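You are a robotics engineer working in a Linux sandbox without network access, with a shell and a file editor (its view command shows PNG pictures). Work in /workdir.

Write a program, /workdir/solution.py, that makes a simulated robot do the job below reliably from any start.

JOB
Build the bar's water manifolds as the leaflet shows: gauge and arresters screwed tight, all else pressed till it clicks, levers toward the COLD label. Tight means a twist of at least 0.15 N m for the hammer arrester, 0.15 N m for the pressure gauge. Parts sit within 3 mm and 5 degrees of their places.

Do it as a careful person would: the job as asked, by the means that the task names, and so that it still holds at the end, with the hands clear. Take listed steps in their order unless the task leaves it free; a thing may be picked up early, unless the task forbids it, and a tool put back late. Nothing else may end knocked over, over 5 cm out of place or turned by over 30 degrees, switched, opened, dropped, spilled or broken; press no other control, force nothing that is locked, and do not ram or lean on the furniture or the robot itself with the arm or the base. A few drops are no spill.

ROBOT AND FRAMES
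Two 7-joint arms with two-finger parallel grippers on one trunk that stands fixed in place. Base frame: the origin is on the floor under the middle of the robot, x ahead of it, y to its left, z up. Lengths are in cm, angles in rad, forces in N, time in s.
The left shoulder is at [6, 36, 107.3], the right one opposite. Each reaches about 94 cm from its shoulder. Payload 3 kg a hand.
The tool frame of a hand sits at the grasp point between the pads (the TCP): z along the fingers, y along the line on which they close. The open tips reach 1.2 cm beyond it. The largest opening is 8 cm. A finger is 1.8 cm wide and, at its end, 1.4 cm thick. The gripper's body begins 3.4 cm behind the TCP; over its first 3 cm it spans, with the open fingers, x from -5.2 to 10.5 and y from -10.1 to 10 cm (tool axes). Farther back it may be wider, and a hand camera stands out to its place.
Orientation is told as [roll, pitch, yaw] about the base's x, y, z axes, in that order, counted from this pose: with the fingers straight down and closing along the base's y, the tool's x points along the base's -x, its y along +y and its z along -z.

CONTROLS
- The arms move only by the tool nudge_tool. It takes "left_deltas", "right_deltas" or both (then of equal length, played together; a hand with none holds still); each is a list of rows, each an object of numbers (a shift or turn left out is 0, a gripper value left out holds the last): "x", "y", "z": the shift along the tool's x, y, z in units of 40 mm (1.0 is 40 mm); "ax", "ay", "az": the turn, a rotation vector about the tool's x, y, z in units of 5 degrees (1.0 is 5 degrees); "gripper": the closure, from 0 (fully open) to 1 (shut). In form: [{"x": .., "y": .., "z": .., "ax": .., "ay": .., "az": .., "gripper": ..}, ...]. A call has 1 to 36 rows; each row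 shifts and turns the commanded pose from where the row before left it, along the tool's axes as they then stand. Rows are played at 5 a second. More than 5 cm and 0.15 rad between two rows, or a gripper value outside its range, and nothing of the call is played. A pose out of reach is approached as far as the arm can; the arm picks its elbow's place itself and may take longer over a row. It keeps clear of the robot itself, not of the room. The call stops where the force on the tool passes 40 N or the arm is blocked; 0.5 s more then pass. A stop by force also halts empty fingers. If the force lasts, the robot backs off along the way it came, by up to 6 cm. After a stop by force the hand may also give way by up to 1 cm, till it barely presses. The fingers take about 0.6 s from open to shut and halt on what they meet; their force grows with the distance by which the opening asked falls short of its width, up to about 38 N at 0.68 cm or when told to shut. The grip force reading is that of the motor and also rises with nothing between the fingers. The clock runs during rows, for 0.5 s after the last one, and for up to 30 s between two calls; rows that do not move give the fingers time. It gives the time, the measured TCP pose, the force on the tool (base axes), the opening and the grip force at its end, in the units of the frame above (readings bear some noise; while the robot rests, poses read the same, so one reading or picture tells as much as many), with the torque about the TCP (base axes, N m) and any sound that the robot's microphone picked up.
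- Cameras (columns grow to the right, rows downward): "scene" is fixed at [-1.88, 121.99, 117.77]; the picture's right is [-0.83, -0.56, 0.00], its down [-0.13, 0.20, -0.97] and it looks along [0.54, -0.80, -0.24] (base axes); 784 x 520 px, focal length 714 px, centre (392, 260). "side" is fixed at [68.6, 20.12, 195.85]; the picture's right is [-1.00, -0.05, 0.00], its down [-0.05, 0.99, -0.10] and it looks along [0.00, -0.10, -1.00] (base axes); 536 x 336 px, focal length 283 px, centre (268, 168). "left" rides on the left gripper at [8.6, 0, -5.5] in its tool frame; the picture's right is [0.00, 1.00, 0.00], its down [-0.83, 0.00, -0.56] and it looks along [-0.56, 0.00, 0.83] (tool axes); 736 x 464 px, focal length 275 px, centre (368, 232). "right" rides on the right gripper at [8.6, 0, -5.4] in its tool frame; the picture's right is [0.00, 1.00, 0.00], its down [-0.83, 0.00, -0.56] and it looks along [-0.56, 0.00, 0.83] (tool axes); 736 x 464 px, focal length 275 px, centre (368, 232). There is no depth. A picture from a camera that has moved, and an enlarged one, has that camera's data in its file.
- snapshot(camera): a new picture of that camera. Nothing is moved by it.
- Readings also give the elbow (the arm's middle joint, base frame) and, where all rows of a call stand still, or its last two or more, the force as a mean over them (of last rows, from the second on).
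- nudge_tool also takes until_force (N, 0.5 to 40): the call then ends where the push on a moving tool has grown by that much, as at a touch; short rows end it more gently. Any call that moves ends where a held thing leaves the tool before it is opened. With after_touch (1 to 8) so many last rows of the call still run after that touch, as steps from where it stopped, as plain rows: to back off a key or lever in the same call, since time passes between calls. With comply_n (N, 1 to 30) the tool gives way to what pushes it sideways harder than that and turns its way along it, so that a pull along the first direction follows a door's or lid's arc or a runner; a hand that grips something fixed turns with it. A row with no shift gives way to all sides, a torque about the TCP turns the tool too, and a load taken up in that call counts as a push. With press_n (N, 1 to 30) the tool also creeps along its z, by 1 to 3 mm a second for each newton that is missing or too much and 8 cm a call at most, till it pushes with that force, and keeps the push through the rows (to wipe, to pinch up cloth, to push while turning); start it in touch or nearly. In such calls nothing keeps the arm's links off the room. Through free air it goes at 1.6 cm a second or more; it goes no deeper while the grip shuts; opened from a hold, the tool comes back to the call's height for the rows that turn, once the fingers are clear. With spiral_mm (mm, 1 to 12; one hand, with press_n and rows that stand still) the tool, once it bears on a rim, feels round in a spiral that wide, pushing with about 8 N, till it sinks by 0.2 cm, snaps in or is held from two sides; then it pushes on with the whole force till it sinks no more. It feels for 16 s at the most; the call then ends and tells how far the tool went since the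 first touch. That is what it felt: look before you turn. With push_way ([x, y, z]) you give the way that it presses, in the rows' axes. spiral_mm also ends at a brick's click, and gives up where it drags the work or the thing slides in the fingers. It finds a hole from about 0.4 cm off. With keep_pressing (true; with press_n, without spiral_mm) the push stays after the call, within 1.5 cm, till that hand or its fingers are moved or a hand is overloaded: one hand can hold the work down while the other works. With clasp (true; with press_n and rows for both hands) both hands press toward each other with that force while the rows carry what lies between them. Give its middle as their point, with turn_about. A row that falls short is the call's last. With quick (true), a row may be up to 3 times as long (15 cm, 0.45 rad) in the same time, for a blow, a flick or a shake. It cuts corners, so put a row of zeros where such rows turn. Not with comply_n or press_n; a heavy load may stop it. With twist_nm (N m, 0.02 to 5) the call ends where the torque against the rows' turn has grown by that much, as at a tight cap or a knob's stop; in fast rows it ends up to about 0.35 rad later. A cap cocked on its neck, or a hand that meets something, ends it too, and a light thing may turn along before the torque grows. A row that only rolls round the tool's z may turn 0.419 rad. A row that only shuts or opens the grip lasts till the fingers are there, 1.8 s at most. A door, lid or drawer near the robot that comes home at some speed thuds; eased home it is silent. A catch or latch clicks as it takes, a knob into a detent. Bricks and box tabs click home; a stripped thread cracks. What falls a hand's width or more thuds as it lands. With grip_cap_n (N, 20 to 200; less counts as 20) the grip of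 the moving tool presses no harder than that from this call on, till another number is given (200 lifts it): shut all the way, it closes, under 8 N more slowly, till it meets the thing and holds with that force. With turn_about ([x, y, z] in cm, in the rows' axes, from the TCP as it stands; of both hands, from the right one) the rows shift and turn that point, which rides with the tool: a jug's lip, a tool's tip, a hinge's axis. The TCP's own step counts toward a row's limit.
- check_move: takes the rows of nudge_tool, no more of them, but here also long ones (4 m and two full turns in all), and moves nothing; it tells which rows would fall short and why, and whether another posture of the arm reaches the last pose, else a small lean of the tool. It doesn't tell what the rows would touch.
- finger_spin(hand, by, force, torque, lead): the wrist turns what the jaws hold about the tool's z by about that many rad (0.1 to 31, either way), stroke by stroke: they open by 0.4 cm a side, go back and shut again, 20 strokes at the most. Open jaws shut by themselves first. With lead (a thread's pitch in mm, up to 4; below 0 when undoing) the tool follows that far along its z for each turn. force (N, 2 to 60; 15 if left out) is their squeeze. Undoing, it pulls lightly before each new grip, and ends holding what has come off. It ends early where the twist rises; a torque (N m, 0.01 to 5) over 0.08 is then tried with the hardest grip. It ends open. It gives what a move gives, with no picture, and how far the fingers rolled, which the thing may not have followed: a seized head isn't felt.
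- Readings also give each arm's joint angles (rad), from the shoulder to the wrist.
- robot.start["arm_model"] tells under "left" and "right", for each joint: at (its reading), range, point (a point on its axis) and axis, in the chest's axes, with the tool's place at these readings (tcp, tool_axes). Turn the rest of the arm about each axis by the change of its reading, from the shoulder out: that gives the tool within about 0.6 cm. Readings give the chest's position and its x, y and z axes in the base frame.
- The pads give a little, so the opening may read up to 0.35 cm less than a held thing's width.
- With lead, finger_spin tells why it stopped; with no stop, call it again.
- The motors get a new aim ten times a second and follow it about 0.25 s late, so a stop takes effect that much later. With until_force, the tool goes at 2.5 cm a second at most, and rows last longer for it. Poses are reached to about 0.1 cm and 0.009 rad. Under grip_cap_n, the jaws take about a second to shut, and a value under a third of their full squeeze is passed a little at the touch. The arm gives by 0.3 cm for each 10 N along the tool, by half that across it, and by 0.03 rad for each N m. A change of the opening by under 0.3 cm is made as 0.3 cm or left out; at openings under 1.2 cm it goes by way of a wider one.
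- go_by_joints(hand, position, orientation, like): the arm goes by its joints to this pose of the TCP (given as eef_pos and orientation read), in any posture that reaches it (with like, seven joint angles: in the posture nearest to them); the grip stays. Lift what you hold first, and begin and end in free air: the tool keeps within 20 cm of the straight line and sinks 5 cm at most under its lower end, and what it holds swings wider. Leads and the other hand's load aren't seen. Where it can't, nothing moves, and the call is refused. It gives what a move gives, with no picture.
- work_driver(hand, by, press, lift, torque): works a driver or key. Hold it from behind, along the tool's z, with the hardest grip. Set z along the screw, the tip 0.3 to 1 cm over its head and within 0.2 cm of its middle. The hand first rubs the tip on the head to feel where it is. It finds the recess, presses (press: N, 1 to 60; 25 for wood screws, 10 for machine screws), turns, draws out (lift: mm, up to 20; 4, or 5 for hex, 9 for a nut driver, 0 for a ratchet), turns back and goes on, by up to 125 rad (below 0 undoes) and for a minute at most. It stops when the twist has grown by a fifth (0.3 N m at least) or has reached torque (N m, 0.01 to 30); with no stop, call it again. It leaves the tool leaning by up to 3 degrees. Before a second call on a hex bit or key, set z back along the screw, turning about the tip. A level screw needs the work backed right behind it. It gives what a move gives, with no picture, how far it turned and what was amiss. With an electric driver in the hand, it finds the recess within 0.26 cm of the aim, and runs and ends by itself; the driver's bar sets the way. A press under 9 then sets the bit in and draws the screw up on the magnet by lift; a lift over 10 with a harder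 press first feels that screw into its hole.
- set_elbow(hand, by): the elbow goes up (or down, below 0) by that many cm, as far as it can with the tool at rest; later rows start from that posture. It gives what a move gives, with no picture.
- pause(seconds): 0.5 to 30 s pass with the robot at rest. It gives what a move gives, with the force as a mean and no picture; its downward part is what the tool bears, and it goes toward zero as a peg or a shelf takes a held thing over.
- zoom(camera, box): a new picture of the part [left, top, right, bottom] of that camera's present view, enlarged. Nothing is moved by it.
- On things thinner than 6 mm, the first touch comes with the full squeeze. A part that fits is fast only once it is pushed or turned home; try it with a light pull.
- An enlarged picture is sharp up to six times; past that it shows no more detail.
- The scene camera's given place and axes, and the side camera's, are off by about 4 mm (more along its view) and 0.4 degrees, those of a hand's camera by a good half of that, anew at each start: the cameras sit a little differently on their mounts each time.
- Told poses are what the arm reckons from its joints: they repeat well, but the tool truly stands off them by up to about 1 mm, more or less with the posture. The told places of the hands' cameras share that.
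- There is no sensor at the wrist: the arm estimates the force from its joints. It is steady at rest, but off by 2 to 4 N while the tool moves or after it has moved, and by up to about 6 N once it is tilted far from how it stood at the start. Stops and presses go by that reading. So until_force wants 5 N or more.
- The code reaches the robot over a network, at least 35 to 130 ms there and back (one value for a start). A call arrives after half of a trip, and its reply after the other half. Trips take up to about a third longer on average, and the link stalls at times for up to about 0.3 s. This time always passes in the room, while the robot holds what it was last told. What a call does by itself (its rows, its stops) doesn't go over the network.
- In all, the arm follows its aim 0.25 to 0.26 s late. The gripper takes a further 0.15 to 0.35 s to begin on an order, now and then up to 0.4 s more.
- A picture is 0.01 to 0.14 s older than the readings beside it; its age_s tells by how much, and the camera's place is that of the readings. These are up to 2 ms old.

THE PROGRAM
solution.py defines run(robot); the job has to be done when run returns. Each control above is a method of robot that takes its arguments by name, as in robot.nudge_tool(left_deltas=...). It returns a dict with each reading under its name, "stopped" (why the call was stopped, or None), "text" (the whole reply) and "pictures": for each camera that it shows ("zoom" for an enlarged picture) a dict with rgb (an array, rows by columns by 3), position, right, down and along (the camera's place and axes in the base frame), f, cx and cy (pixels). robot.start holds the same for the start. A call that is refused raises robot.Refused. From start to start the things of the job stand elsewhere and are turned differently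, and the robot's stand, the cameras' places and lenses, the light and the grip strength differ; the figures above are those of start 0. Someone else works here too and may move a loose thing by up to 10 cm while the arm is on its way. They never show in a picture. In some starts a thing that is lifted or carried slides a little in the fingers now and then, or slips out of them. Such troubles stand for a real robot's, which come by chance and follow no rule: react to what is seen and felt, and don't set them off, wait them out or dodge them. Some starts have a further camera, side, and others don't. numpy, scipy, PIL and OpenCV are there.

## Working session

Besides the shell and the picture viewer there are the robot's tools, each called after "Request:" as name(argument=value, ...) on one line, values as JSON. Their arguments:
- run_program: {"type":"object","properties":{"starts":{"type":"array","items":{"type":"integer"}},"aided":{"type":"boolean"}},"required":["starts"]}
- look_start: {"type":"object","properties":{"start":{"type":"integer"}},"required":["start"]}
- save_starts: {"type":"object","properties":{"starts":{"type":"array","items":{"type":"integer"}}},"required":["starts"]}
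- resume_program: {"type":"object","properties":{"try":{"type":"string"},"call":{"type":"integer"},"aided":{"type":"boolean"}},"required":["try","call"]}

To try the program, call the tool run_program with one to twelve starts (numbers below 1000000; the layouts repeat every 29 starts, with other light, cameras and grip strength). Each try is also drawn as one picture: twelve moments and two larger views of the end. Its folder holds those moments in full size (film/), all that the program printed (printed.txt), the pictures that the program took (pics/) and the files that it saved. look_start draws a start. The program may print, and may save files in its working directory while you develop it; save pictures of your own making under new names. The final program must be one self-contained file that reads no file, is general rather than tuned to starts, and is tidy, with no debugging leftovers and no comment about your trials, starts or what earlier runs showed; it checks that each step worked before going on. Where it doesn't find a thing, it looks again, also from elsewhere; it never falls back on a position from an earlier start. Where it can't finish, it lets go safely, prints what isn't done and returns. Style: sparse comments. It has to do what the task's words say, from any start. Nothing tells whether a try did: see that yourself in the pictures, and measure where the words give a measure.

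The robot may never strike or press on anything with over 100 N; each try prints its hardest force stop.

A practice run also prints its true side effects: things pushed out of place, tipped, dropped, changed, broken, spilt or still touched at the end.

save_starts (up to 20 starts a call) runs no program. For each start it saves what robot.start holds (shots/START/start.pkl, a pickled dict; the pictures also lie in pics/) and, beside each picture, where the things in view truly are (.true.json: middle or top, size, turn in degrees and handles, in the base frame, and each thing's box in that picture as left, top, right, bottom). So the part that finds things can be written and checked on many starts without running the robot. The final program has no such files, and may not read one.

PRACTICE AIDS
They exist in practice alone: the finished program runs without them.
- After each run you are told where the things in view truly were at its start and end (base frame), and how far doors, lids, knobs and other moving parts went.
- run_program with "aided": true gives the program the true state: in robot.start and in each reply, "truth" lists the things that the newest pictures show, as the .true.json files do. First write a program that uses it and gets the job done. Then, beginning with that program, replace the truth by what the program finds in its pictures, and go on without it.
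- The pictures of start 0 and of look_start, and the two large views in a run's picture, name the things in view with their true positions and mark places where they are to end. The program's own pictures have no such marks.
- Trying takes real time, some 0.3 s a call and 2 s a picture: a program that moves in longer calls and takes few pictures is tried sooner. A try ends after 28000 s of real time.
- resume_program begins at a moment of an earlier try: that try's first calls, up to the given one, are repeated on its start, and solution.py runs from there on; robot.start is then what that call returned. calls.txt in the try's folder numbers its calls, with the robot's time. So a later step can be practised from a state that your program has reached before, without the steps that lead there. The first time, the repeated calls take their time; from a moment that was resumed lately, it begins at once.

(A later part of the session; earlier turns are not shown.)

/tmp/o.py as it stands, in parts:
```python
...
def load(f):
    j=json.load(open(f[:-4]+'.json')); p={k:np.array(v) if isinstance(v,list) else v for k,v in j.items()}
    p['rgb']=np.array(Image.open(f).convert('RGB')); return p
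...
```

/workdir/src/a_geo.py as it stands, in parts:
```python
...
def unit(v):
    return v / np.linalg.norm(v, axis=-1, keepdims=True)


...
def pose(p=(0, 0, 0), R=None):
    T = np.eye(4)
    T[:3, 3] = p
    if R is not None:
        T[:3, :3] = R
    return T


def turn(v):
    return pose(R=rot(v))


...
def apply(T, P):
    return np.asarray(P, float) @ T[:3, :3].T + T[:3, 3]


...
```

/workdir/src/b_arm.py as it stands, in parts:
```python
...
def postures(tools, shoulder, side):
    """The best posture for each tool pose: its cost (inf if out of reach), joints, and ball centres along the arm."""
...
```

```bash
cd /workdir; ls; ls src; wc -l src/*.py; cat src/a_geo.py src/b_arm.py
```

```text
dev
pics
runs
shots
solution.py
src
start0
a_geo.py
b_arm.py
c_fit.py
d_parts.py
  121 src/a_geo.py
   46 src/b_arm.py
  147 src/c_fit.py
   55 src/d_parts.py
  369 total
import cv2
import numpy as np
from scipy import ndimage
from scipy.spatial.transform import Rotation

X, Y, Z = np.eye(3)
DOWN = np.diag([-1.0, 1.0, -1.0])
DEG = np.pi / 180


def unit(v):
    return v / np.linalg.norm(v, axis=-1, keepdims=True)


def rot(v):
    return cv2.Rodrigues(np.asarray(v, float))[0]


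def rotvec(R):
    return Rotation.from_matrix(R).as_rotvec()


def pose(p=(0, 0, 0), R=None):
    T = np.eye(4)
    T[:3, 3] = p
    if R is not None:
        T[:3, :3] = R
    return T


def turn(v):
    return pose(R=rot(v))


def flat(x, y, z, yaw):
    return pose((x, y, z), rot(Z * yaw))


def inv(T):
    return pose(-T[:3, :3].T @ T[:3, 3], T[:3, :3].T)


def apply(T, P):
    return np.asarray(P, float) @ T[:3, :3].T + T[:3, 3]


def shifted(T, v):
    return pose(T[:3, 3] + v, T[:3, :3])


def nudged(T, x):
    """T shifted by x[:3] and turned about its own origin by x[3:], both in the parent's axes."""
    return pose(T[:3, 3] + x[:3], rot(x[3:6]) @ T[:3, :3])


def gap(A, B):
    return np.linalg.norm(A[:3, 3] - B[:3, 3]), np.linalg.norm(rotvec(A[:3, :3].T @ B[:3, :3]))


def between(A, B, s):
    return nudged(A, s * np.r_[B[:3, 3] - A[:3, 3], rotvec(B[:3, :3] @ A[:3, :3].T)])


def wrap(a):
    return (a + np.pi) % (2 * np.pi) - np.pi


def heading(v):
    return np.arctan2(v[1], v[0])


class Solid:
    """A convex solid lofted through rings of points."""

    def __init__(self, rings, paint, at=np.eye(4)):
        rings = apply(at, np.array(rings, float))
        m, k = rings.shape[:2]
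        self.paint, self.v = paint, rings.reshape(-1, 3)
        self.centre = self.v.mean(0)
        self.radius = np.linalg.norm(self.v - self.centre, axis=1).max()
        i, j = np.divmod(np.arange((m - 1) * k), k)
        nxt = i * k + (j + 1) % k
        corners = np.vstack([np.c_[i * k + j, nxt, nxt + k], [0, k // 3, 2 * k // 3],
                             np.array([0, k // 3, 2 * k // 3]) + (m - 1) * k])
        a, b, c = self.v[corners.T]
        n = unit(np.cross(b - a, c - a))
        self.n = n * np.sign(((a - self.centre) * n).sum(1))[:, None]
        self.d = (self.n * a).sum(1)
        along = np.c_[i * k + j, i * k + j + k, i * k + j, i * k + (j - 1) % k]
        i, j = np.divmod(np.arange(m * k), k)
        sides = (m - 1) * k
        around = np.c_[i * k + j, i * k + (j + 1) % k, np.where(i == 0, sides, (i - 1) * k + j),
                       np.where(i == m - 1, sides + 1, i * k + j)]
        self.edges = np.vstack([along, around])
        self.sharp = np.r_[np.full(len(along), k <= 8), np.ones(len(around), bool)]

    def hit(self, origin, rays):
        out = np.full(len(rays), np.inf)
        to = self.centre - origin
        near = np.flatnonzero(to @ to - (rays @ to) ** 2 < self.radius ** 2)
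        if len(near):
            slope = rays[near] @ self.n.T
            t = (self.d - self.n @ origin) / np.where(slope == 0, 1e-12, slope)
            enter = np.where(slope < 0, t, -np.inf).max(1)
            leave = np.where(slope >= 0, t, np.inf).min(1)
            out[near] = np.where((enter < leave) & (enter > 0), enter, np.inf)
        return out


def lathe(profile, paint, at=np.eye(4), sides=32):
    a = np.arange(sides) * 2 * np.pi / sides
    return Solid([np.c_[r * np.cos(a), r * np.sin(a), np.full(sides, z)] for r, z in profile], paint, at)


def block(profile, paint, at=np.eye(4)):
    return Solid([[(x, y, z), (-x, y, z), (-x, -y, z), (x, -y, z)] for x, y, z in profile], paint, at)


def box(lo, hi, paint):
    (x, y, z), mid = (np.array(hi) - lo) / 2, (np.array(hi) + lo) / 2
    return block([(x, y, -z), (x, y, z)], paint, pose(mid))
LIMITS = np.array([[-2.862, 2.862], [-1.728, 1.728], [-2.862, 2.862], [0.105, 3.037], [-2.862, 2.862],
                   [-0.576, 3.124], [-3.648, 2.077]])
UPPER, FORE, HAND = np.array([8.25, 0, 31.6]), np.array([-8.25, 0, 38.4]), np.array([-8.8, 0, 20.7])
ROLLS = np.arange(LIMITS[6, 0] + 0.15, LIMITS[6, 1] - 0.15, 0.05)


def dot(a, b):
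    return (a * b).sum(-1)


def postures(tools, shoulder, side):
    """The best posture for each tool pose: its cost (inf if out of reach), joints, and ball centres along the arm."""
    mirror = np.array([1, -side, 1.0])
    R = tools[:, :3, :3] * mirror * mirror[:, None]
    c, s = np.cos(ROLLS)[:, None], np.sin(ROLLS)[:, None]
    x, y, z3 = R[:, None, :, 0], R[:, None, :, 1], R[:, None, :, 2]
    x3, y3 = c * x - s * y, s * x + c * y
    wrist = ((tools[:, :3, 3] - shoulder) * mirror)[:, None] - HAND[0] * x3 - HAND[2] * z3
    d = np.linalg.norm(wrist, axis=-1)
    a, b = np.linalg.norm(UPPER), np.linalg.norm(FORE)
    bend = np.arccos(np.clip((d * d - a * a - b * b) / (2 * a * b), -1, 1))
    q4 = bend + np.arctan2(UPPER[0], UPPER[2]) - np.arctan2(FORE[0], FORE[2])
    along = (FORE[2] + UPPER[0] * np.sin(q4) + UPPER[2] * np.cos(q4)) / d
    u = wrist / d[..., None]
    ux, uz = dot(u, x3), dot(u, z3)
    ratio = along / np.hypot(ux, uz)
    q6 = wrap(np.arctan2(-ux, uz) + np.arccos(np.clip(ratio, -1, 1)))
    z2 = np.cos(q6)[..., None] * z3 - np.sin(q6)[..., None] * x3
    y2 = unit(np.cross(u, z2) + 1e-9)
    x2 = np.cross(y2, z2)
    q5 = np.arctan2(-dot(y3, x2), dot(y3, y2))
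    c, s = np.cos(q4)[..., None], np.sin(q4)[..., None]
    x1, z1 = c * x2 + s * z2, c * z2 - s * x2
    flip = np.where(z1[..., 0] - x1[..., 2] < 0, -1, 1)
    q1, q2 = np.arctan2(flip * z1[..., 1], flip * z1[..., 0]), flip * np.arccos(np.clip(z1[..., 2], -1, 1))
    q3 = np.arctan2(flip * y2[..., 2], -flip * x1[..., 2])
    q = np.stack([q1, q2, q3, q4, q5, q6, ROLLS + 0 * q1], -1)
    room = np.minimum(q - LIMITS[:, 0], LIMITS[:, 1] - q)
    cost = (np.maximum(0, 0.45 - room) ** 2).sum(-1) * 12 + 2.5 * y2[..., 2] ** 2 + 0.3 * q5 ** 2
    cost = cost + 0.25 * np.maximum(0, d - 67.5) ** 2
    cost[(room.min(-1) < 0.08) | (d > 71.3) | (np.abs(ratio) > 1) | (x2[..., 2] > 0.3)] = np.inf
    i = np.arange(len(tools)), cost.argmin(1)
    wrist, z2, y3, x3, z3 = wrist[i], z2[i], y3[i], x3[i], z3[:, 0]
    balls = [wrist + k * y3 for k in (-7, 0, 7)] + [wrist - 12 * z2 + k * y3 for k in (-5, 5)]
    balls += [wrist - k * z2 for k in (22, 30, 38)] + [wrist + HAND[0] * x3 + k * z3 for k in (-3, 3)]
    return cost[i], q[i], np.stack(balls, 1) * mirror + shoulder
```

```bash
cd /workdir; cat src/c_fit.py src/d_parts.py; cat ex.py
```

```text
WOOD, COPPER, BRASS, RED, BLUE, BLACK, WHITE, HIDDEN = range(8)
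# log(R/G), log(G/B) and log brightness of each paint
TINT = np.array([[0.22, 0.32, 0], [0.7, 0.7, 0], [0.27, 1.05, 0], [1.35, 0.15, 0], [-0.55, -0.8, 0],
                 [0.1, 0.1, -1.5], [0.04, 0.08, 0.7], [0, 0, 0]])


class View:
    """A picture with its camera's pose (x right, y down, z along)."""

    def __init__(self, picture, T):
        self.T, self.f = T, picture["f"]
        self.c = np.array([picture["cx"], picture["cy"]]) - 0.5
        self.rgb = cv2.GaussianBlur(np.asarray(picture["rgb"], np.float32), (0, 0), 0.7)
        self.size = np.array(self.rgb.shape[1::-1])
        log = np.log(self.rgb + 10)
        self.tint = np.dstack([log[..., 0] - log[..., 1], log[..., 1] - log[..., 2], np.log(self.rgb.max(2) + 10)])
        self.hiders = []

    def project(self, P, T=None):
        T = self.T if T is None else T
        Q = (P - T[:3, 3]) @ T[:3, :3]
        depth = np.maximum(Q[..., 2], 1e-3)
        return self.c + self.f * Q[..., :2] / depth[..., None], depth

    def rays(self, uv):
        return unit(np.c_[(uv - self.c) / self.f, np.ones(len(uv))]) @ self.T[:3, :3].T

    def inside(self, uv, margin=0):
        return ((uv >= margin) & (uv < self.size - 1 - margin)).all(-1)


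def sample(image, uv):
    uv = np.asarray(uv, np.float32)
    return cv2.remap(image, uv[..., 0], uv[..., 1], cv2.INTER_LINEAR, borderMode=cv2.BORDER_REPLICATE)


def cast(scene, origin, rays):
    """Distance and paint of the first solid on each ray; scene is a list of (solids, pose)."""
    depth, paint = np.full(len(rays), np.inf), np.full(len(rays), WOOD)
    for solids, T in scene:
        o, local = (origin - T[:3, 3]) @ T[:3, :3], rays @ T[:3, :3]
        for solid in solids:
            t = solid.hit(o, local)
            closer = t < depth
            depth[closer], paint[closer] = t[closer], solid.paint
    return depth, paint


def outline(solids, T, view, others=(), spacing=5.0):
    """Points on the visible borders between paints: (point, normal in the picture, paint behind, paint ahead)."""
    eye = apply(inv(T), view.T[:3, 3])
    ends, tags = [], []
    for si, s in enumerate(solids):
        if s.paint != HIDDEN:
            front = s.n @ eye > s.d
            a, b = front[s.edges[:, 2]], front[s.edges[:, 3]]
            ee = s.edges[(a != b) | (s.sharp & a & b), :2]
            ends.append(s.v[ee])
            tags.append(np.c_[np.full(len(ee), si), ee])
    ends, tags = np.vstack(ends), np.vstack(tags)
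    uv, depth = view.project(apply(T, ends))
    length = np.linalg.norm(uv[:, 1] - uv[:, 0], axis=1) * (depth.min(1) > 1)
    total = np.r_[0, np.cumsum(np.minimum(length, 2500))]
    at = np.arange(spacing / 2, total[-1], spacing)
    i = np.searchsorted(total, at, "right") - 1
    s = ((at - total[i]) / (total[i + 1] - total[i]))[:, None]
    P = ends[i, 0] * (1 - s) + ends[i, 1] * s
    normal = unit(uv[i, 1] - uv[i, 0])[:, ::-1] * [1, -1]
    px, depth = view.project(apply(T, P))
    keep = view.inside(px, 4)
    outline.tags = np.c_[tags[i], s][keep]
    P, normal, px, depth = P[keep], normal[keep], px[keep], depth[keep]
    step = normal * np.maximum(0.6, 0.03 * view.f / depth)[:, None]
    scene = [(solids, T), *others, *view.hiders]
    reach, paint = cast(scene, view.T[:3, 3], view.rays(np.vstack([px - step, px + step, px])))
    reach, paint = reach.reshape(3, -1), paint.reshape(3, -1)
    own = np.linalg.norm(apply(T, P) - view.T[:3, 3], axis=1)
    keep = (paint[0] != paint[1]) & (paint[:2].max(0) != HIDDEN) & (reach[2] > own - 0.02) & (reach.min(0) > own - 0.4)
    outline.tags = outline.tags[keep]
    return P[keep], normal[keep], paint[0, keep], paint[1, keep]


def match(solids, T, view, reach, others=()):
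    """Seeks each outline point's border in the picture, up to reach cm away."""
    P, normal, behind, ahead = outline(solids, T, view, others)
    if not len(P):
        return P, normal, np.zeros((0, 2)), np.zeros(0)
    px, depth = view.project(apply(T, P))
    span = int(np.clip(reach * view.f / np.median(depth), 2, 80))
    k = int(np.clip(0.06 * view.f / np.median(depth), 2, 4))
    t = np.arange(-span - k - 1, span + k + 2)
    line = px[:, None] + t[:, None] * normal[:, None]
    change = TINT[behind] - TINT[ahead]
    change[:, :2] *= np.where(change[:, 2:] == 0, 1, 1.5)
    profile = np.einsum("ntc,nc->nt", sample(view.tint, line), change) / (change ** 2).sum(1)[:, None]
    kernel = np.r_[np.ones(k), 0, -np.ones(k)] / k
    drop = ndimage.correlate1d(profile, kernel, axis=1, mode="nearest")
    score = np.where(np.abs(t) <= span, np.minimum(drop, 0.6 + 0.2 * drop) * (1 - 0.35 * (t / span) ** 2), -9)
    best, n = score.argmax(1), np.arange(len(P))
    strength = np.clip((drop[n, best] - 0.1) / 0.3, 0, 1)
    strength *= drop[n, best] >= np.maximum(drop[n, best - 1], drop[n, best + 1]) - 0.02
    rgb = sample(view.rgb, line)
    contrast = unit(rgb[n, best - 2] - rgb[n, best + 2] + 1e-3)
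    around = best[:, None] + np.arange(-2, 3)
    slope = np.einsum("ntc,nc->nt", rgb[n[:, None], around - 1] - rgb[n[:, None], around + 1], contrast)
    slope = np.maximum(slope - 0.4 * slope.max(1, keepdims=True), 0) + 1e-6
    offset = (slope * t[around]).sum(1) / slope.sum(1)
    return P, normal, px + offset[:, None] * normal, strength


def misfit(found, T, view, camera=None):
    """How far (cm) each matched border lies off the model's."""
    P, normal, target, _ = found
    px, depth = view.project(apply(T, P), camera)
    return ((px - target) * normal).sum(1) * depth / view.f


def solve(residual, weight, x, sigma, scale, rounds=4):
    """Robust least squares with a Gaussian prior (sigma) about zero."""
    for _ in range(rounds):
        r = residual(x)
        J = np.array([(residual(x + d) - r) / 1e-4 for d in np.eye(len(x)) * 1e-4]).T
        w = weight / (1 + (r / scale) ** 2) ** 2
        x = x - np.linalg.solve(J.T @ (w[:, None] * J) + np.diag(sigma ** -2.0), J.T @ (w * r) + x / sigma ** 2)
    return x


def weights(found):
    return np.concatenate([f[3] * min(1, 60 / (len(f[3]) + 1)) / 0.03 ** 2 for f in found])


def fit(solids, T0, views, sigma, reach=0.8, others=(), move=nudged):
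    """Fits a pose to the pictures. Gives the pose, the share of the outline found there, and its point count."""
    x, sigma = np.zeros(len(sigma)), np.array(sigma, float)
    for r in [r for r in (2.0, 1.2, 0.8, 0.5) if r <= reach] + [0.3, 0.15, 0.15]:
        found = [match(solids, move(T0, x), v, r, others) for v in views]
        w = weights(found)
        if len(w) < 8:
            return T0, 0.0, 0

        def residual(x):
            T = move(T0, x)
            return np.concatenate([misfit(f, T, v) for f, v in zip(found, views)])

        x = solve(residual, w, x, sigma, r * 0.6)
    strength = np.concatenate([f[3] for f in found])
    return move(T0, x), float(np.mean(np.minimum(1, 2 * strength) * (np.abs(residual(x)) < 0.1))), len(w)
ALONG_X, ALONG_Y = turn(Y * np.pi / 2), turn(-X * np.pi / 2)


def valve_solids(paint):
    return [lathe([(1.24, -1), (1.24, 1)], BRASS), lathe([(1.2, -2.25), (1.2, 2.25)], BRASS),
            lathe([(1.26, 2.25), (1.26, 3.05)], paint), lathe([(1.26, -3.05), (1.26, -2.25)], paint),
            lathe([(0.46, 1), (0.46, 1.8)], BRASS, ALONG_Y, 16),
            block([(0.4, 1.6, 1.8), (0.5, 1.7, 1.95), (0.5, 1.7, 2.35), (0.4, 1.6, 2.5)], paint, ALONG_Y),
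            lathe([(0.85, -3.055), (0.85, 3.055)], HIDDEN, sides=16)]


def manifold_solids(paint, start, clamps, nipples):
    pipe, end = pose(Z * 2.15) @ ALONG_X, 15.13
    solids = [lathe([(1.42, start + 0.5), (1.42, end - 0.5)], COPPER, pipe),
              lathe([(1.27, start), (1.52, start + 0.25), (1.52, start + 1.2)], COPPER, pipe),
              lathe([(1.52, end - 1.2), (1.52, end - 0.25), (1.27, end)], COPPER, pipe)]
    solids += [block([(0.9, 1.8, 0), (0.9, 1.8, 3.65), (0.7, 1.6, 3.85)], paint, pose(X * x)) for x in clamps]
    solids += [lathe([(0.79, 2.15), (0.79, 6.45), (0.67, 6.6)], COPPER, pose(X * x)) for x in OUTLETS]
    for x in nipples:
        solids += [lathe([(1.1, 3.3), (1.1, 4.41), (0.95, 4.56)], BRASS, flat(x, 0, 0, np.pi / 2), 6),
                   lathe([(0.6, 4.56), (0.6, 5.5), (0.48, 5.9)], BRASS, pose(X * x), 16)]
    return solids


def board_solids():
    solids = [box((-18, -8.5, 0), (18, 8.5, 1.8), WOOD), box((-2.5, -8.15, 1.8), (2.5, -6.35, 1.83), BLUE),
              box((-15.5, 2.9, 1.8), (-10.5, 5.1, 1.83), RED)]
    for paint, x, y in SOCKETS:
        for s in (-1, 1):
            for a, b, at in ((0.2, 2.26, (x + s * 1.16, y, 0)), (1.36, 0.2, (x, y + s * 2.06, 0))):
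                solids.append(block([(a, b, 1.8), (a, b, 2.38), (a - 0.12, b - 0.12, 2.5)], paint, pose(at)))
    return solids


def stub_solids(paint):
    return [lathe([(0.78, 0), (0.78, 7.1)], paint), lathe([(0.9, 7.1), (0.9, 8.2), (0.7, 8.4)], BLACK)]


OUTLETS = (-5.5, 0, 5.5)
SOCKETS = (BLUE, -8.8, -4), (BLUE, 8.8, -4), (RED, -2.75, 4), (RED, 8.8, 4)
NUT = lathe([(1.385, 0), (1.385, 1.5)], BRASS, sides=6)
SOLIDS = {
    "board": board_solids(),
    "rack": [box((-9, -5.5, 0), (9, 5.5, 3), WOOD)],
    "cold manifold": manifold_solids(BLUE, -15.13, (-8.8, 8.8), (-12.2, 12.2)),
    "hot manifold": manifold_solids(RED, -8.57, (-2.75, 8.8), (12.2,)),
    "cold valve": valve_solids(BLUE),
    "hot valve": valve_solids(RED),
    "cold stub": stub_solids(BLUE),
    "hot stub": stub_solids(RED),
    "arrester": [NUT, lathe([(1.0, 1.5), (1.3, 2.3), (1.3, 7.6), (1.15, 8.0), (0.8, 8.2)], COPPER),
                 lathe([(0.7, -0.005), (0.7, 1)], HIDDEN, sides=16)],
    "gauge": [lathe([(1.3, 0), (1.3, 1.5)], HIDDEN, sides=16),
              lathe([(2.1, 1.5), (2.3, 1.7), (2.3, 3.52), (2.15, 3.72)], BLACK), lathe([(2.05, 3.6), (2.05, 3.74)], WHITE)],
}cat: ex.py: No such file or directory
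```

View /workdir/start0/pics/000_scene.png

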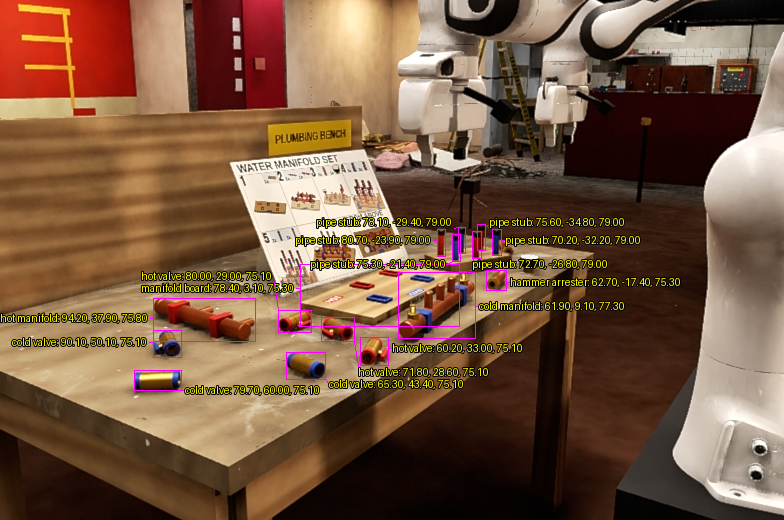

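```bash
cd /workdir; ls dev runs pics | head -80; cat dev/ex.py; cat dev/pic.py; cat dev/mont.py; cat solution.py
```

```text
dev:
__pycache__
base0.py
ex.py
exp12.py
mont.py
pic.py
shape.py

pics:

runs:
003_start0
004_start0
005_start0
006_start0
007_start12
008_start12
009_start12
010_start12
011_start12
012_start12
013_start12
014_start12
015_start12
016_start12
017_start12
018_start12
exec(open('/workdir/src/a_geo.py').read())
import time
def ori2R(o): return Rotation.from_euler('xyz',o).as_matrix()@DOWN
def R2ori(R): return Rotation.from_matrix(R@DOWN).as_euler('xyz')
def tool(p,yaw=0,pitch=0,roll=0): return pose(p,rot(Z*yaw*DEG)@rot(Y*pitch*DEG)@rot(X*roll*DEG)@DOWN)
class Ex:
    def __init__(s,robot): s.r=robot; s.dt=0; s.last=robot.start; s.truth=robot.start.get('truth')
    def T(s,h): return pose(s.last[h+'_eef_pos'],ori2R(s.last[h+'_orientation']))
    def call(s,name,**k):
        t=time.time(); r=getattr(s.r,name)(**k); s.dt=time.time()-t
        if 'left_eef_pos' in r: s.last=r
        if 'truth' in r: s.truth=r['truth']
        return r
    def say(s,h,tag=''):
        r=s.last
        extra=[l for l in r['text'].split('\n') if not any(l.startswith(k) for k in('left_','right_','chest','clock','left joints','right joints','truth'))]
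        print(tag,h[0],r[h+'_eef_pos'],r[h+'_orientation'],'F',r[h+'_force'],'M',r[h+'_torque'],'w',r[h+'_width'],r[h+'_gripper_force'],'t',r['clock'],'dt%.1f'%s.dt,extra,r['stopped'] or '')
    def rows(s,A,B,step=3.5,ang=.12):
        d,a=gap(A,B); n=int(max(1,np.ceil(d/step),np.ceil(a/ang))); out=[]
        for i in range(n):
            D=inv(between(A,B,i/n))@between(A,B,(i+1)/n)
            out.append(dict(zip(('x','y','z','ax','ay','az'),map(float,np.r_[D[:3,3]/4,rotvec(D[:3,:3])/(5*DEG)]))))
        return out
    def go(s,h,T,step=3.5,ang=.12,w=None,tag='go',still=0,**k):
        rows=s.rows(s.T(h),T,step,ang)+[{'x':0}]*still
        if w is not None: rows[0]['gripper']=1-w/8
        for i in range(0,len(rows),36):
            r=s.call('nudge_tool',**{h+'_deltas':rows[i:i+36]},**k)
            if r['stopped']: break
        e=s.T(h); s.say(h,tag+' err%s'%np.r_[e[:3,3]-T[:3,3],rotvec(e[:3,:3]@T[:3,:3].T)/DEG].round(2)); return r
    def up(s,h,d,**k): return s.go(h,shifted(s.T(h),Z*d),**k)
    def grip(s,h,w,**k):
        s.call('nudge_tool',**{h+'_deltas':[{'gripper':1-w/8}]},**k); s.say(h,'grip')
    def still(s,h,n,tag='still',**k):
        r=s.call('nudge_tool',**{h+'_deltas':[{'x':0}]*n},**k); s.say(h,tag); return r
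    def find(s,name): return [t for t in s.truth if t['name']==name]
    def shot(s,h,box=None):
        return s.call('zoom',camera=h,box=box) if box else s.call('snapshot',camera=h)
    def scene(s,P,half=10,cam='scene'):
        c=s.r.start['pictures'][cam] if not hasattr(s,'sc') else s.sc
        d=np.array(P)-c['position']; z=d@c['along']; u=c['cx']+c['f']*(d@c['right'])/z; v=c['cy']+c['f']*(d@c['down'])/z; hh=half*c['f']/z; H,W=c['rgb'].shape[:2]
        return s.call('zoom',camera=cam,box=[int(max(0,u-1.5*hh)),int(max(0,v-hh)),int(min(W,u+1.5*hh)),int(min(H,v+hh))])
exec(open('/workdir/src/c_fit.py').read()); exec(open('/workdir/src/d_parts.py').read())
def camT(p):
    R=np.c_[p['right'],p['down'],p['along']]; u,_,vt=np.linalg.svd(R); return pose(p['position'],u@vt)
def _view(s,h,box=None):
    r=s.shot(h,box); p=r['pictures']['zoom' if box else h]; return View(p,camT(p))
def _meas(s,h,name,T0,sig,reach=2.0,box=None):
    v=s.view(h,box); T,q,n=fit(SOLIDS[name],T0,[v],sig,reach)
    print('  fit',name,T[:3,3].round(2),Rotation.from_matrix(T[:3,:3]).as_euler('xyz',degrees=True).round(1),round(q,2),n); return T
Ex.view=_view; Ex.meas=_meas
import sys,json,cv2,glob
sys.path.insert(0,'/workdir/dev')
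import numpy as np
from PIL import Image
def load(f):
    j=json.load(open(f[:-4]+'.json')); p={k:np.array(v) if isinstance(v,list) else v for k,v in j.items()}
    p['rgb']=np.array(Image.open(f).convert('RGB')); return p
if __name__=='__main__':
    for f in ['003','035','042','070','098']:
        p=load(f'/workdir/runs/005_start0/pics/{f}_zoom.png'); print({k:v for k,v in p.items() if k!='rgb'})
    ims=[]
    for f in ['runs/005_start0/pics/039_zoom.png','runs/005_start0/pics/098_zoom.png','shots/2/pics/000_left.png','shots/17/pics/000_left.png']:
        p=load(f); L=np.log(cv2.GaussianBlur(p['rgb'].astype(np.float32),(0,0),0.8)+10)
        c1=L[...,0]-L[...,1]; c2=L[...,1]-L[...,2]
        ims.append(np.hstack([p['rgb']]+[cv2.applyColorMap(np.clip((c+1)*85,0,255).astype(np.uint8),cv2.COLORMAP_TURBO)[...,::-1] for c in (c1,c2)]))
    Image.fromarray(np.vstack(ims)).resize((1766,1484)).save('/tmp/a.png')
import sys,glob
from PIL import Image,ImageDraw
def mont(fs,out='/tmp/a.png',cols=3,sc=1.0):
    ims=[Image.open(f).convert('RGB') for f in fs]
    w=int(max(i.width for i in ims)*sc); h=int(max(i.height for i in ims)*sc)
    W=Image.new('RGB',(w*cols,h*((len(ims)+cols-1)//cols)))
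    for k,(i,f) in enumerate(zip(ims,fs)):
        i=i.resize((int(i.width*sc),int(i.height*sc)),Image.LANCZOS); ImageDraw.Draw(i).text((3,3),f.split('/')[-1],fill=(255,255,0))
        W.paste(i,((k%cols)*w,(k//cols)*h))
    W.save(out)
if __name__=='__main__':
    mont(sys.argv[4:],sys.argv[1],int(sys.argv[2]),float(sys.argv[3]))
exec(open('/workdir/dev/exp12.py').read())
def run(robot):
    e=Ex(robot); h='right'; e.say(h)
    st=lambda: print([(t['yaw'],t['foot_top_z']) for t in e.find('hammer arrester')+e.find('manifold board')])
    e.grip(h,0); st()
    for i in range(10):
        r=e.call('nudge_tool',right_deltas=[{'az':.4},{'x':0},{'x':0},{'x':0}]); e.say(h); st()
    e.grip(h,4); st()
    for t in (.2,.3,.4,.6,.9):
        e.call('finger_spin',hand=h,by=2,force=30,torque=t,lead=1.75); e.say(h,'spin%.1f'%t); st()
```

```bash
cd /workdir; python -c "
import pickle
d=pickle.load(open('shots/0/start.pkl','rb'))
print(d.keys())
print(d['arm_model'])
for k,v in d['pictures'].items(): print(k,{a:(b if a!='rgb' else b.shape) for a,b in v.items()})
"; ls shots/0 shots/0/pics; cat shots/0/pics/000_scene.true.json | head -c 2500
```

```text
dict_keys(['stopped', 'text', 'clock', 'left_eef_pos', 'left_orientation', 'left_force', 'left_torque', 'left_width', 'left_gripper_force', 'left_joint angles', 'left_elbow', 'right_eef_pos', 'right_orientation', 'right_force', 'right_torque', 'right_width', 'right_gripper_force', 'right_joint angles', 'right_elbow', 'chest position', 'chest axes', 'pictures', 'arm_model'])
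{'left': {'at': [0.06685, -0.27437, 0.09774, 2.374, 0.03054, 1.04161, 0.14504], 'range': [[-2.86234, 2.86234], [-1.72788, 1.72788], [-2.86234, 2.86234], [0.10472, 3.03687], [-2.86234, 2.86234], [-0.57596, 3.12414], [-3.64774, 2.07694]], 'point': [[6.0, 36.0, 0.0], [6.0, 36.0, 0.0], [-2.54, 36.57, 30.42], [5.29, 35.24, 32.64], [42.16, 29.58, 20.35], [42.16, 29.58, 20.35], [50.86, 28.31, 9.64]], 'axis': [[0.0, 0.0, -1.0], [0.0668, 0.9978, 0.0], [0.2703, -0.0181, -0.9626], [0.1603, 0.9867, 0.0265], [-0.8537, 0.1251, 0.5054], [0.1451, 0.9894, 0.0001], [0.0007, -0.0003, 1.0]], 'slides': [False, False, False, False, False, False, False], 'tcp': [50.85, 28.31, -0.36], 'tool_axes': [[-1.0, 0.0005, 0.0007], [0.0005, 1.0, 0.0003], [-0.0007, 0.0003, -1.0]]}, 'right': {'at': [0.14957, -0.17645, 0.09372, 2.2993, 0.0192, 1.01753, 0.23126], 'range': [[-2.86234, 2.86234], [-1.72788, 1.72788], [-2.86234, 2.86234], [0.10472, 3.03687], [-2.86234, 2.86234], [-0.57596, 3.12414], [-3.64774, 2.07694]], 'point': [[6.0, -36.0, 0.0], [6.0, -36.0, 0.0], [0.51, -36.83, 31.11], [8.4, -34.86, 32.55], [44.38, -26.2, 19.41], [44.38, -26.2, 19.41], [52.95, -24.18, 8.72]], 'axis': [[0.0, 0.0, 1.0], [-0.149, 0.9888, 0.0], [-0.1736, -0.0262, 0.9845], [-0.2395, 0.9708, -0.0164], [0.8283, 0.1955, -0.525], [-0.2297, 0.9733, -0.0001], [0.0006, 0.0001, -1.0]], 'slides': [False, False, False, False, False, False, False], 'tcp': [52.96, -24.18, -1.28], 'tool_axes': [[-1.0, -0.0005, -0.0006], [-0.0005, 1.0, 0.0001], [0.0006, 0.0001, -1.0]]}}
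scene {'position': array([ -1.88, 121.99, 117.77]), 'right': array([-0.8284, -0.5602,  0.    ]), 'down': array([-0.1334,  0.1972, -0.9713]), 'along': array([ 0.5441, -0.8045, -0.2381]), 'f': 714.3, 'cx': 392.0, 'cy': 260.0, 'age_s': 0.049, 'rgb': (520, 784, 3)}
right {'position': array([ 44.31, -24.1 , 111.52]), 'right': array([-3.e-04,  1.e+00, -6.e-04]), 'down': array([8.263e-01, 6.000e-04, 5.632e-01]), 'along': array([ 5.632e-01, -4.000e-04, -8.263e-01]), 'f': 274.8, 'cx': 368.0, 'cy': 232.0, 'age_s': 0.019, 'rgb': (464, 736, 3)}
left {'position': array([ 42.22,  28.3 , 112.37]), 'right': array([ 8.e-04,  1.e+00, -3.e-04]), 'down': array([ 8.270e-01, -5.000e-04,  5.621e-01]), 'along': array([ 5.621e-01, -7.000e-04, -8.270e-01]), 'f': 274.8, 'cx': 368.0, 'cy': 232.0, 'age_s': 0.019, 'rgb': (464, 736, 3)}
side {'position': array([ 68.6 ,  20.12, 195.85]), 'right': array([-0.9988, -0.0489,  0.    ]), 'down': array([-0.0487,  0.9942, -0.0963]), 'along': array([ 0.0047, -0.0962, -0.9954]), 'f': 283.1, 'cx': 268.0, 'cy': 168.0, 'age_s': 0.058, 'rgb': (336, 536, 3)}
shots/0:
pics
start.pkl

shots/0/pics:
000_left.json
000_left.png
000_left.true.json
000_right.json
000_right.png
000_right.true.json
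000_scene.json
000_scene.png
000_scene.true.json
000_side.json
000_side.png
000_side.true.json
{"time_s": 0.0, "things": [{"name": "manifold board", "centre": [78.4, 3.1, 75.3], "size": [36.0, 17.0, 2.5], "yaw": -87.0, "tilt": 0, "foot_top_z": [74.0, 76.5], "box": [300, 264, 459, 326]}, {"name": "hot manifold", "centre": [94.2, 37.9, 75.8], "size": [23.5, 3.6, 6.6], "yaw": -3.0, "tilt": 90, "foot_top_z": [74.0, 77.6], "box": [153, 298, 255, 341]}, {"name": "hot valve", "centre": [60.2, 33.0, 75.1], "size": [2.5, 3.8, 6.1], "yaw": -156.0, "tilt": 90, "foot_top_z": [73.4, 76.8], "box": [360, 337, 388, 365]}, {"name": "pipe stub", "centre": [80.7, -23.9, 79.0], "size": [1.8, 1.8, 8.4], "yaw": -115.0, "tilt": 0, "foot_top_z": [74.8, 83.2], "box": [437, 229, 445, 256]}, {"name": "hot valve", "centre": [71.8, 28.6, 75.1], "size": [2.5, 3.8, 6.1], "yaw": 70.0, "tilt": 90, "foot_top_z": [73.4, 76.8], "box": [321, 317, 354, 341]}, {"name": "pipe stub", "centre": [72.7, -26.8, 79.0], "size": [1.8, 1.8, 8.4], "yaw": -115.0, "tilt": 0, "foot_top_z": [74.8, 83.2], "box": [472, 231, 481, 258]}, {"name": "hot valve", "centre": [80.0, 29.0, 75.1], "size": [2.5, 3.8, 6.1], "yaw": -178.0, "tilt": 90, "foot_top_z": [73.4, 76.8], "box": [278, 310, 311, 332]}, {"name": "pipe stub", "centre": [75.6, -34.8, 79.0], "size": [1.8, 1.8, 8.4], "yaw": -115.0, "tilt": 0, "foot_top_z": [74.8, 83.2], "box": [477, 224, 485, 250]}, {"name": "hammer arrester", "centre": [62.7, -17.4, 75.3], "size": [2.6, 2.8, 8.2], "yaw": -77.0, "tilt": 90, "foot_top_z": [74.0, 76.6], "box": [486, 270, 506, 290]}, {"name": "cold manifold", "centre": [61.9, 9.1, 77.3], "size": [30.0, 3.6, 6.6], "yaw": 97.0, "tilt": 0, "foot_top_z": [74.0, 80.6], "box": [398, 272, 475, 338]}, {"name": "cold valve", "centre": [79.7, 60.0, 75.1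], "size": [2.5, 3.8, 6.1], "yaw": -48.0, "tilt": 90, "foot_top_z": [73.4, 76.8], "box": [134, 370, 181, 390]}, {"name": "pipe stub", "centre": [75.3, -21.4, 79.0], "size": [1.8, 1.8, 8.4], "yaw": -115.0, "tilt": 0, "foot_top_z": [74.8, 83.2], "box": [452, 234, 460, 261]}, {"name": "cold valve", "centre": [65.3, 43.4, 75.1], "size": [2.5, 3.8, 6.1], "yaw": -98.0, "tilt": 90, "foot_top_z": [73.4, 76.8], "box": [286, 352, 325, 379]}, {"name": "pipe stub", "centre": [78.1, -29.4, 79.0], "size": [1.8, 1.8, 8.4], "yaw": -115.0, "tilt": 0, "foot_top_z": [74.8, 83.2], "box": [458, 227, 465, 253]}, {"name": "cold valve", "centre": [90.1, 50.1, 75.1], "size": [2.5, 3.8, 6.1], "yaw": 59.0, "tilt": 90, "foot_top_z": [73.4, 76.8], "box": [153, 330, 181, 357]}, {"name": "pipe stub", "centre": [
```

```bash
cd /workdir; cat > dev/lib.py <<'EOF'
import sys,glob,os,pickle,json,time
for _f in sorted(glob.glob('/workdir/src/*.py')):
    exec(compile(open(_f).read(),_f,'exec'))
from PIL import Image
np.set_printoptions(precision=2,suppress=True,linewidth=170)
def tl(p,yaw=0,pitch=0,roll=0): return pose(p,rot(Z*yaw*DEG)@rot(Y*pitch*DEG)@rot(X*roll*DEG)@DOWN)
_AM=pickle.load(open('/workdir/shots/0/start.pkl','rb'))['arm_model']
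def fk(h,q):
    m=_AM[h]; T=np.eye(4); pts=[]
    for i in range(7):
        p=np.array(m['point'][i]); a=unit(np.array(m['axis'][i]))
        pts.append(apply(T,p)+[0,0,107.3])
        T=T@pose(p)@turn(a*(q[i]-m['at'][i]))@pose(-p)
    return pose([0,0,107.3])@T@pose(m['tcp'],np.array(m['tool_axes']).T),np.array(pts)
EOF
sed -i 's/q6 = wrap(np.arctan2(-ux, uz) + np.arccos/q6 = wrap(np.arctan2(-ux, uz) - np.arccos/' src/b_arm.py
cat > /tmp/t.py <<'EOF'
exec(open('/workdir/dev/lib.py').read())
for h,T in [('right',tl((52,-24,80))),('left',tl((62,50,88),-20,-48)),('left',tl((50.85,28.31,106.93))),('right',tl((52.95,-24.19,106.01))),('left',tl((80,45,103),-180,30)),('left',tl((78,12,103),-180,30)),('left',tl((90,38,76),0,-40)),('right',tl((76,0,85),90))]:
    side=1 if h=='left' else -1
    c,q,b=postures(T[None],np.array([6,36*side,107.3]),side)
    F,pts=fk(h,q[0])
    print(h,c,q[0],gap(F,T),pts[3])
EOF
python /tmp/t.py
```

```text
right [0.] [ 0.26  0.34 -0.    2.47  0.    0.33  0.25] (np.float64(0.0063131285902634), np.float64(8.628980400472086e-05)) [ 23.78 -31.31 134.29]
left [1.16] [-1.37  0.76  0.89  2.42 -0.6  -0.29 -0.5 ] (np.float64(0.004573488753551812), np.float64(5.773648884601112e-05)) [ 17.44  59.7  126.63]
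left [0.] [ 0.09 -0.27  0.07  2.37  0.02  1.04  0.15] (np.float64(0.0056930548575549), np.float64(0.00011749630510035171)) [  5.32  35.47 139.95]
right [0.] [ 0.28 -0.18 -0.04  2.3  -0.01  1.02  0.25] (np.float64(0.004616590056042146), np.float64(8.321946602397632e-05)) [  8.58 -35.56 139.85]
left [0.05] [-0.42  0.45  0.32  1.77 -0.13  0.43 -3.2 ] (np.float64(0.0031957351467129884), np.float64(4.6951270347177626e-05)) [ 26.14  42.08 132.28]
left [0.03] [ 0.41  0.48 -0.09  1.68 -0.26  0.5  -2.6 ] (np.float64(0.0015653971104230492), np.float64(3.2863304425660245e-05)) [ 26.37  27.89 131.51]
left [0.] [-0.04  1.24  0.03  1.19  0.    0.02 -0.05] (np.float64(0.006637733754858336), np.float64(0.00014782229869908766)) [ 38.54  37.18 109.77]
right [1.48] [ 0.48  1.08 -0.01  0.94  0.01  1.12 -1.1 ] (np.float64(0.004551864648985951), np.float64(0.0001136370726412057)) [ 34.21 -21.44 114.96]
```

```bash
cd /workdir; cat > /tmp/t.py <<'EOF'
exec(open('/workdir/dev/lib.py').read())
import collections
D=collections.defaultdict(list)
for s in range(29):
    th={}
    for f in glob.glob(f'shots/{s}/pics/*.true.json'):
        for t in json.load(open(f))['things']: th[(t['name'],tuple(t['centre']))]=t
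    for (n,c),t in th.items(): D[n].append(c)
for n,v in D.items():
    v=np.array(v); print(n,len(v),v.min(0),v.max(0))
EOF
python /tmp/t.py; python dev/mont.py /tmp/a.png 5 0.5 $(for s in 0 1 2 3 4 5 6 7 8 9 10 11 12 13 14 15 16 17 18 19 20 21 22 23 24; do echo shots/$s/pics/000_scene.png; done)
```

```text
manifold board 29 [65.9 -6.9 75.3] [82.6 15.5 75.3]
hot manifold 29 [61.5  9.2 75.8] [94.2 58.3 77.3]
hot valve 87 [46.3 -7.2 75.1] [91.9 62.2 75.2]
pipe stub 174 [ 65.9 -47.3  79. ] [93.7 -9.8 79. ]
hammer arrester 29 [ 47.5 -50.   75.3] [92.8 -1.  75.3]
cold manifold 29 [ 49.4 -20.6  77.3] [67.7 25.2 77.3]
cold valve 87 [47.4  5.2 75.1] [90.1 67.5 75.2]
```

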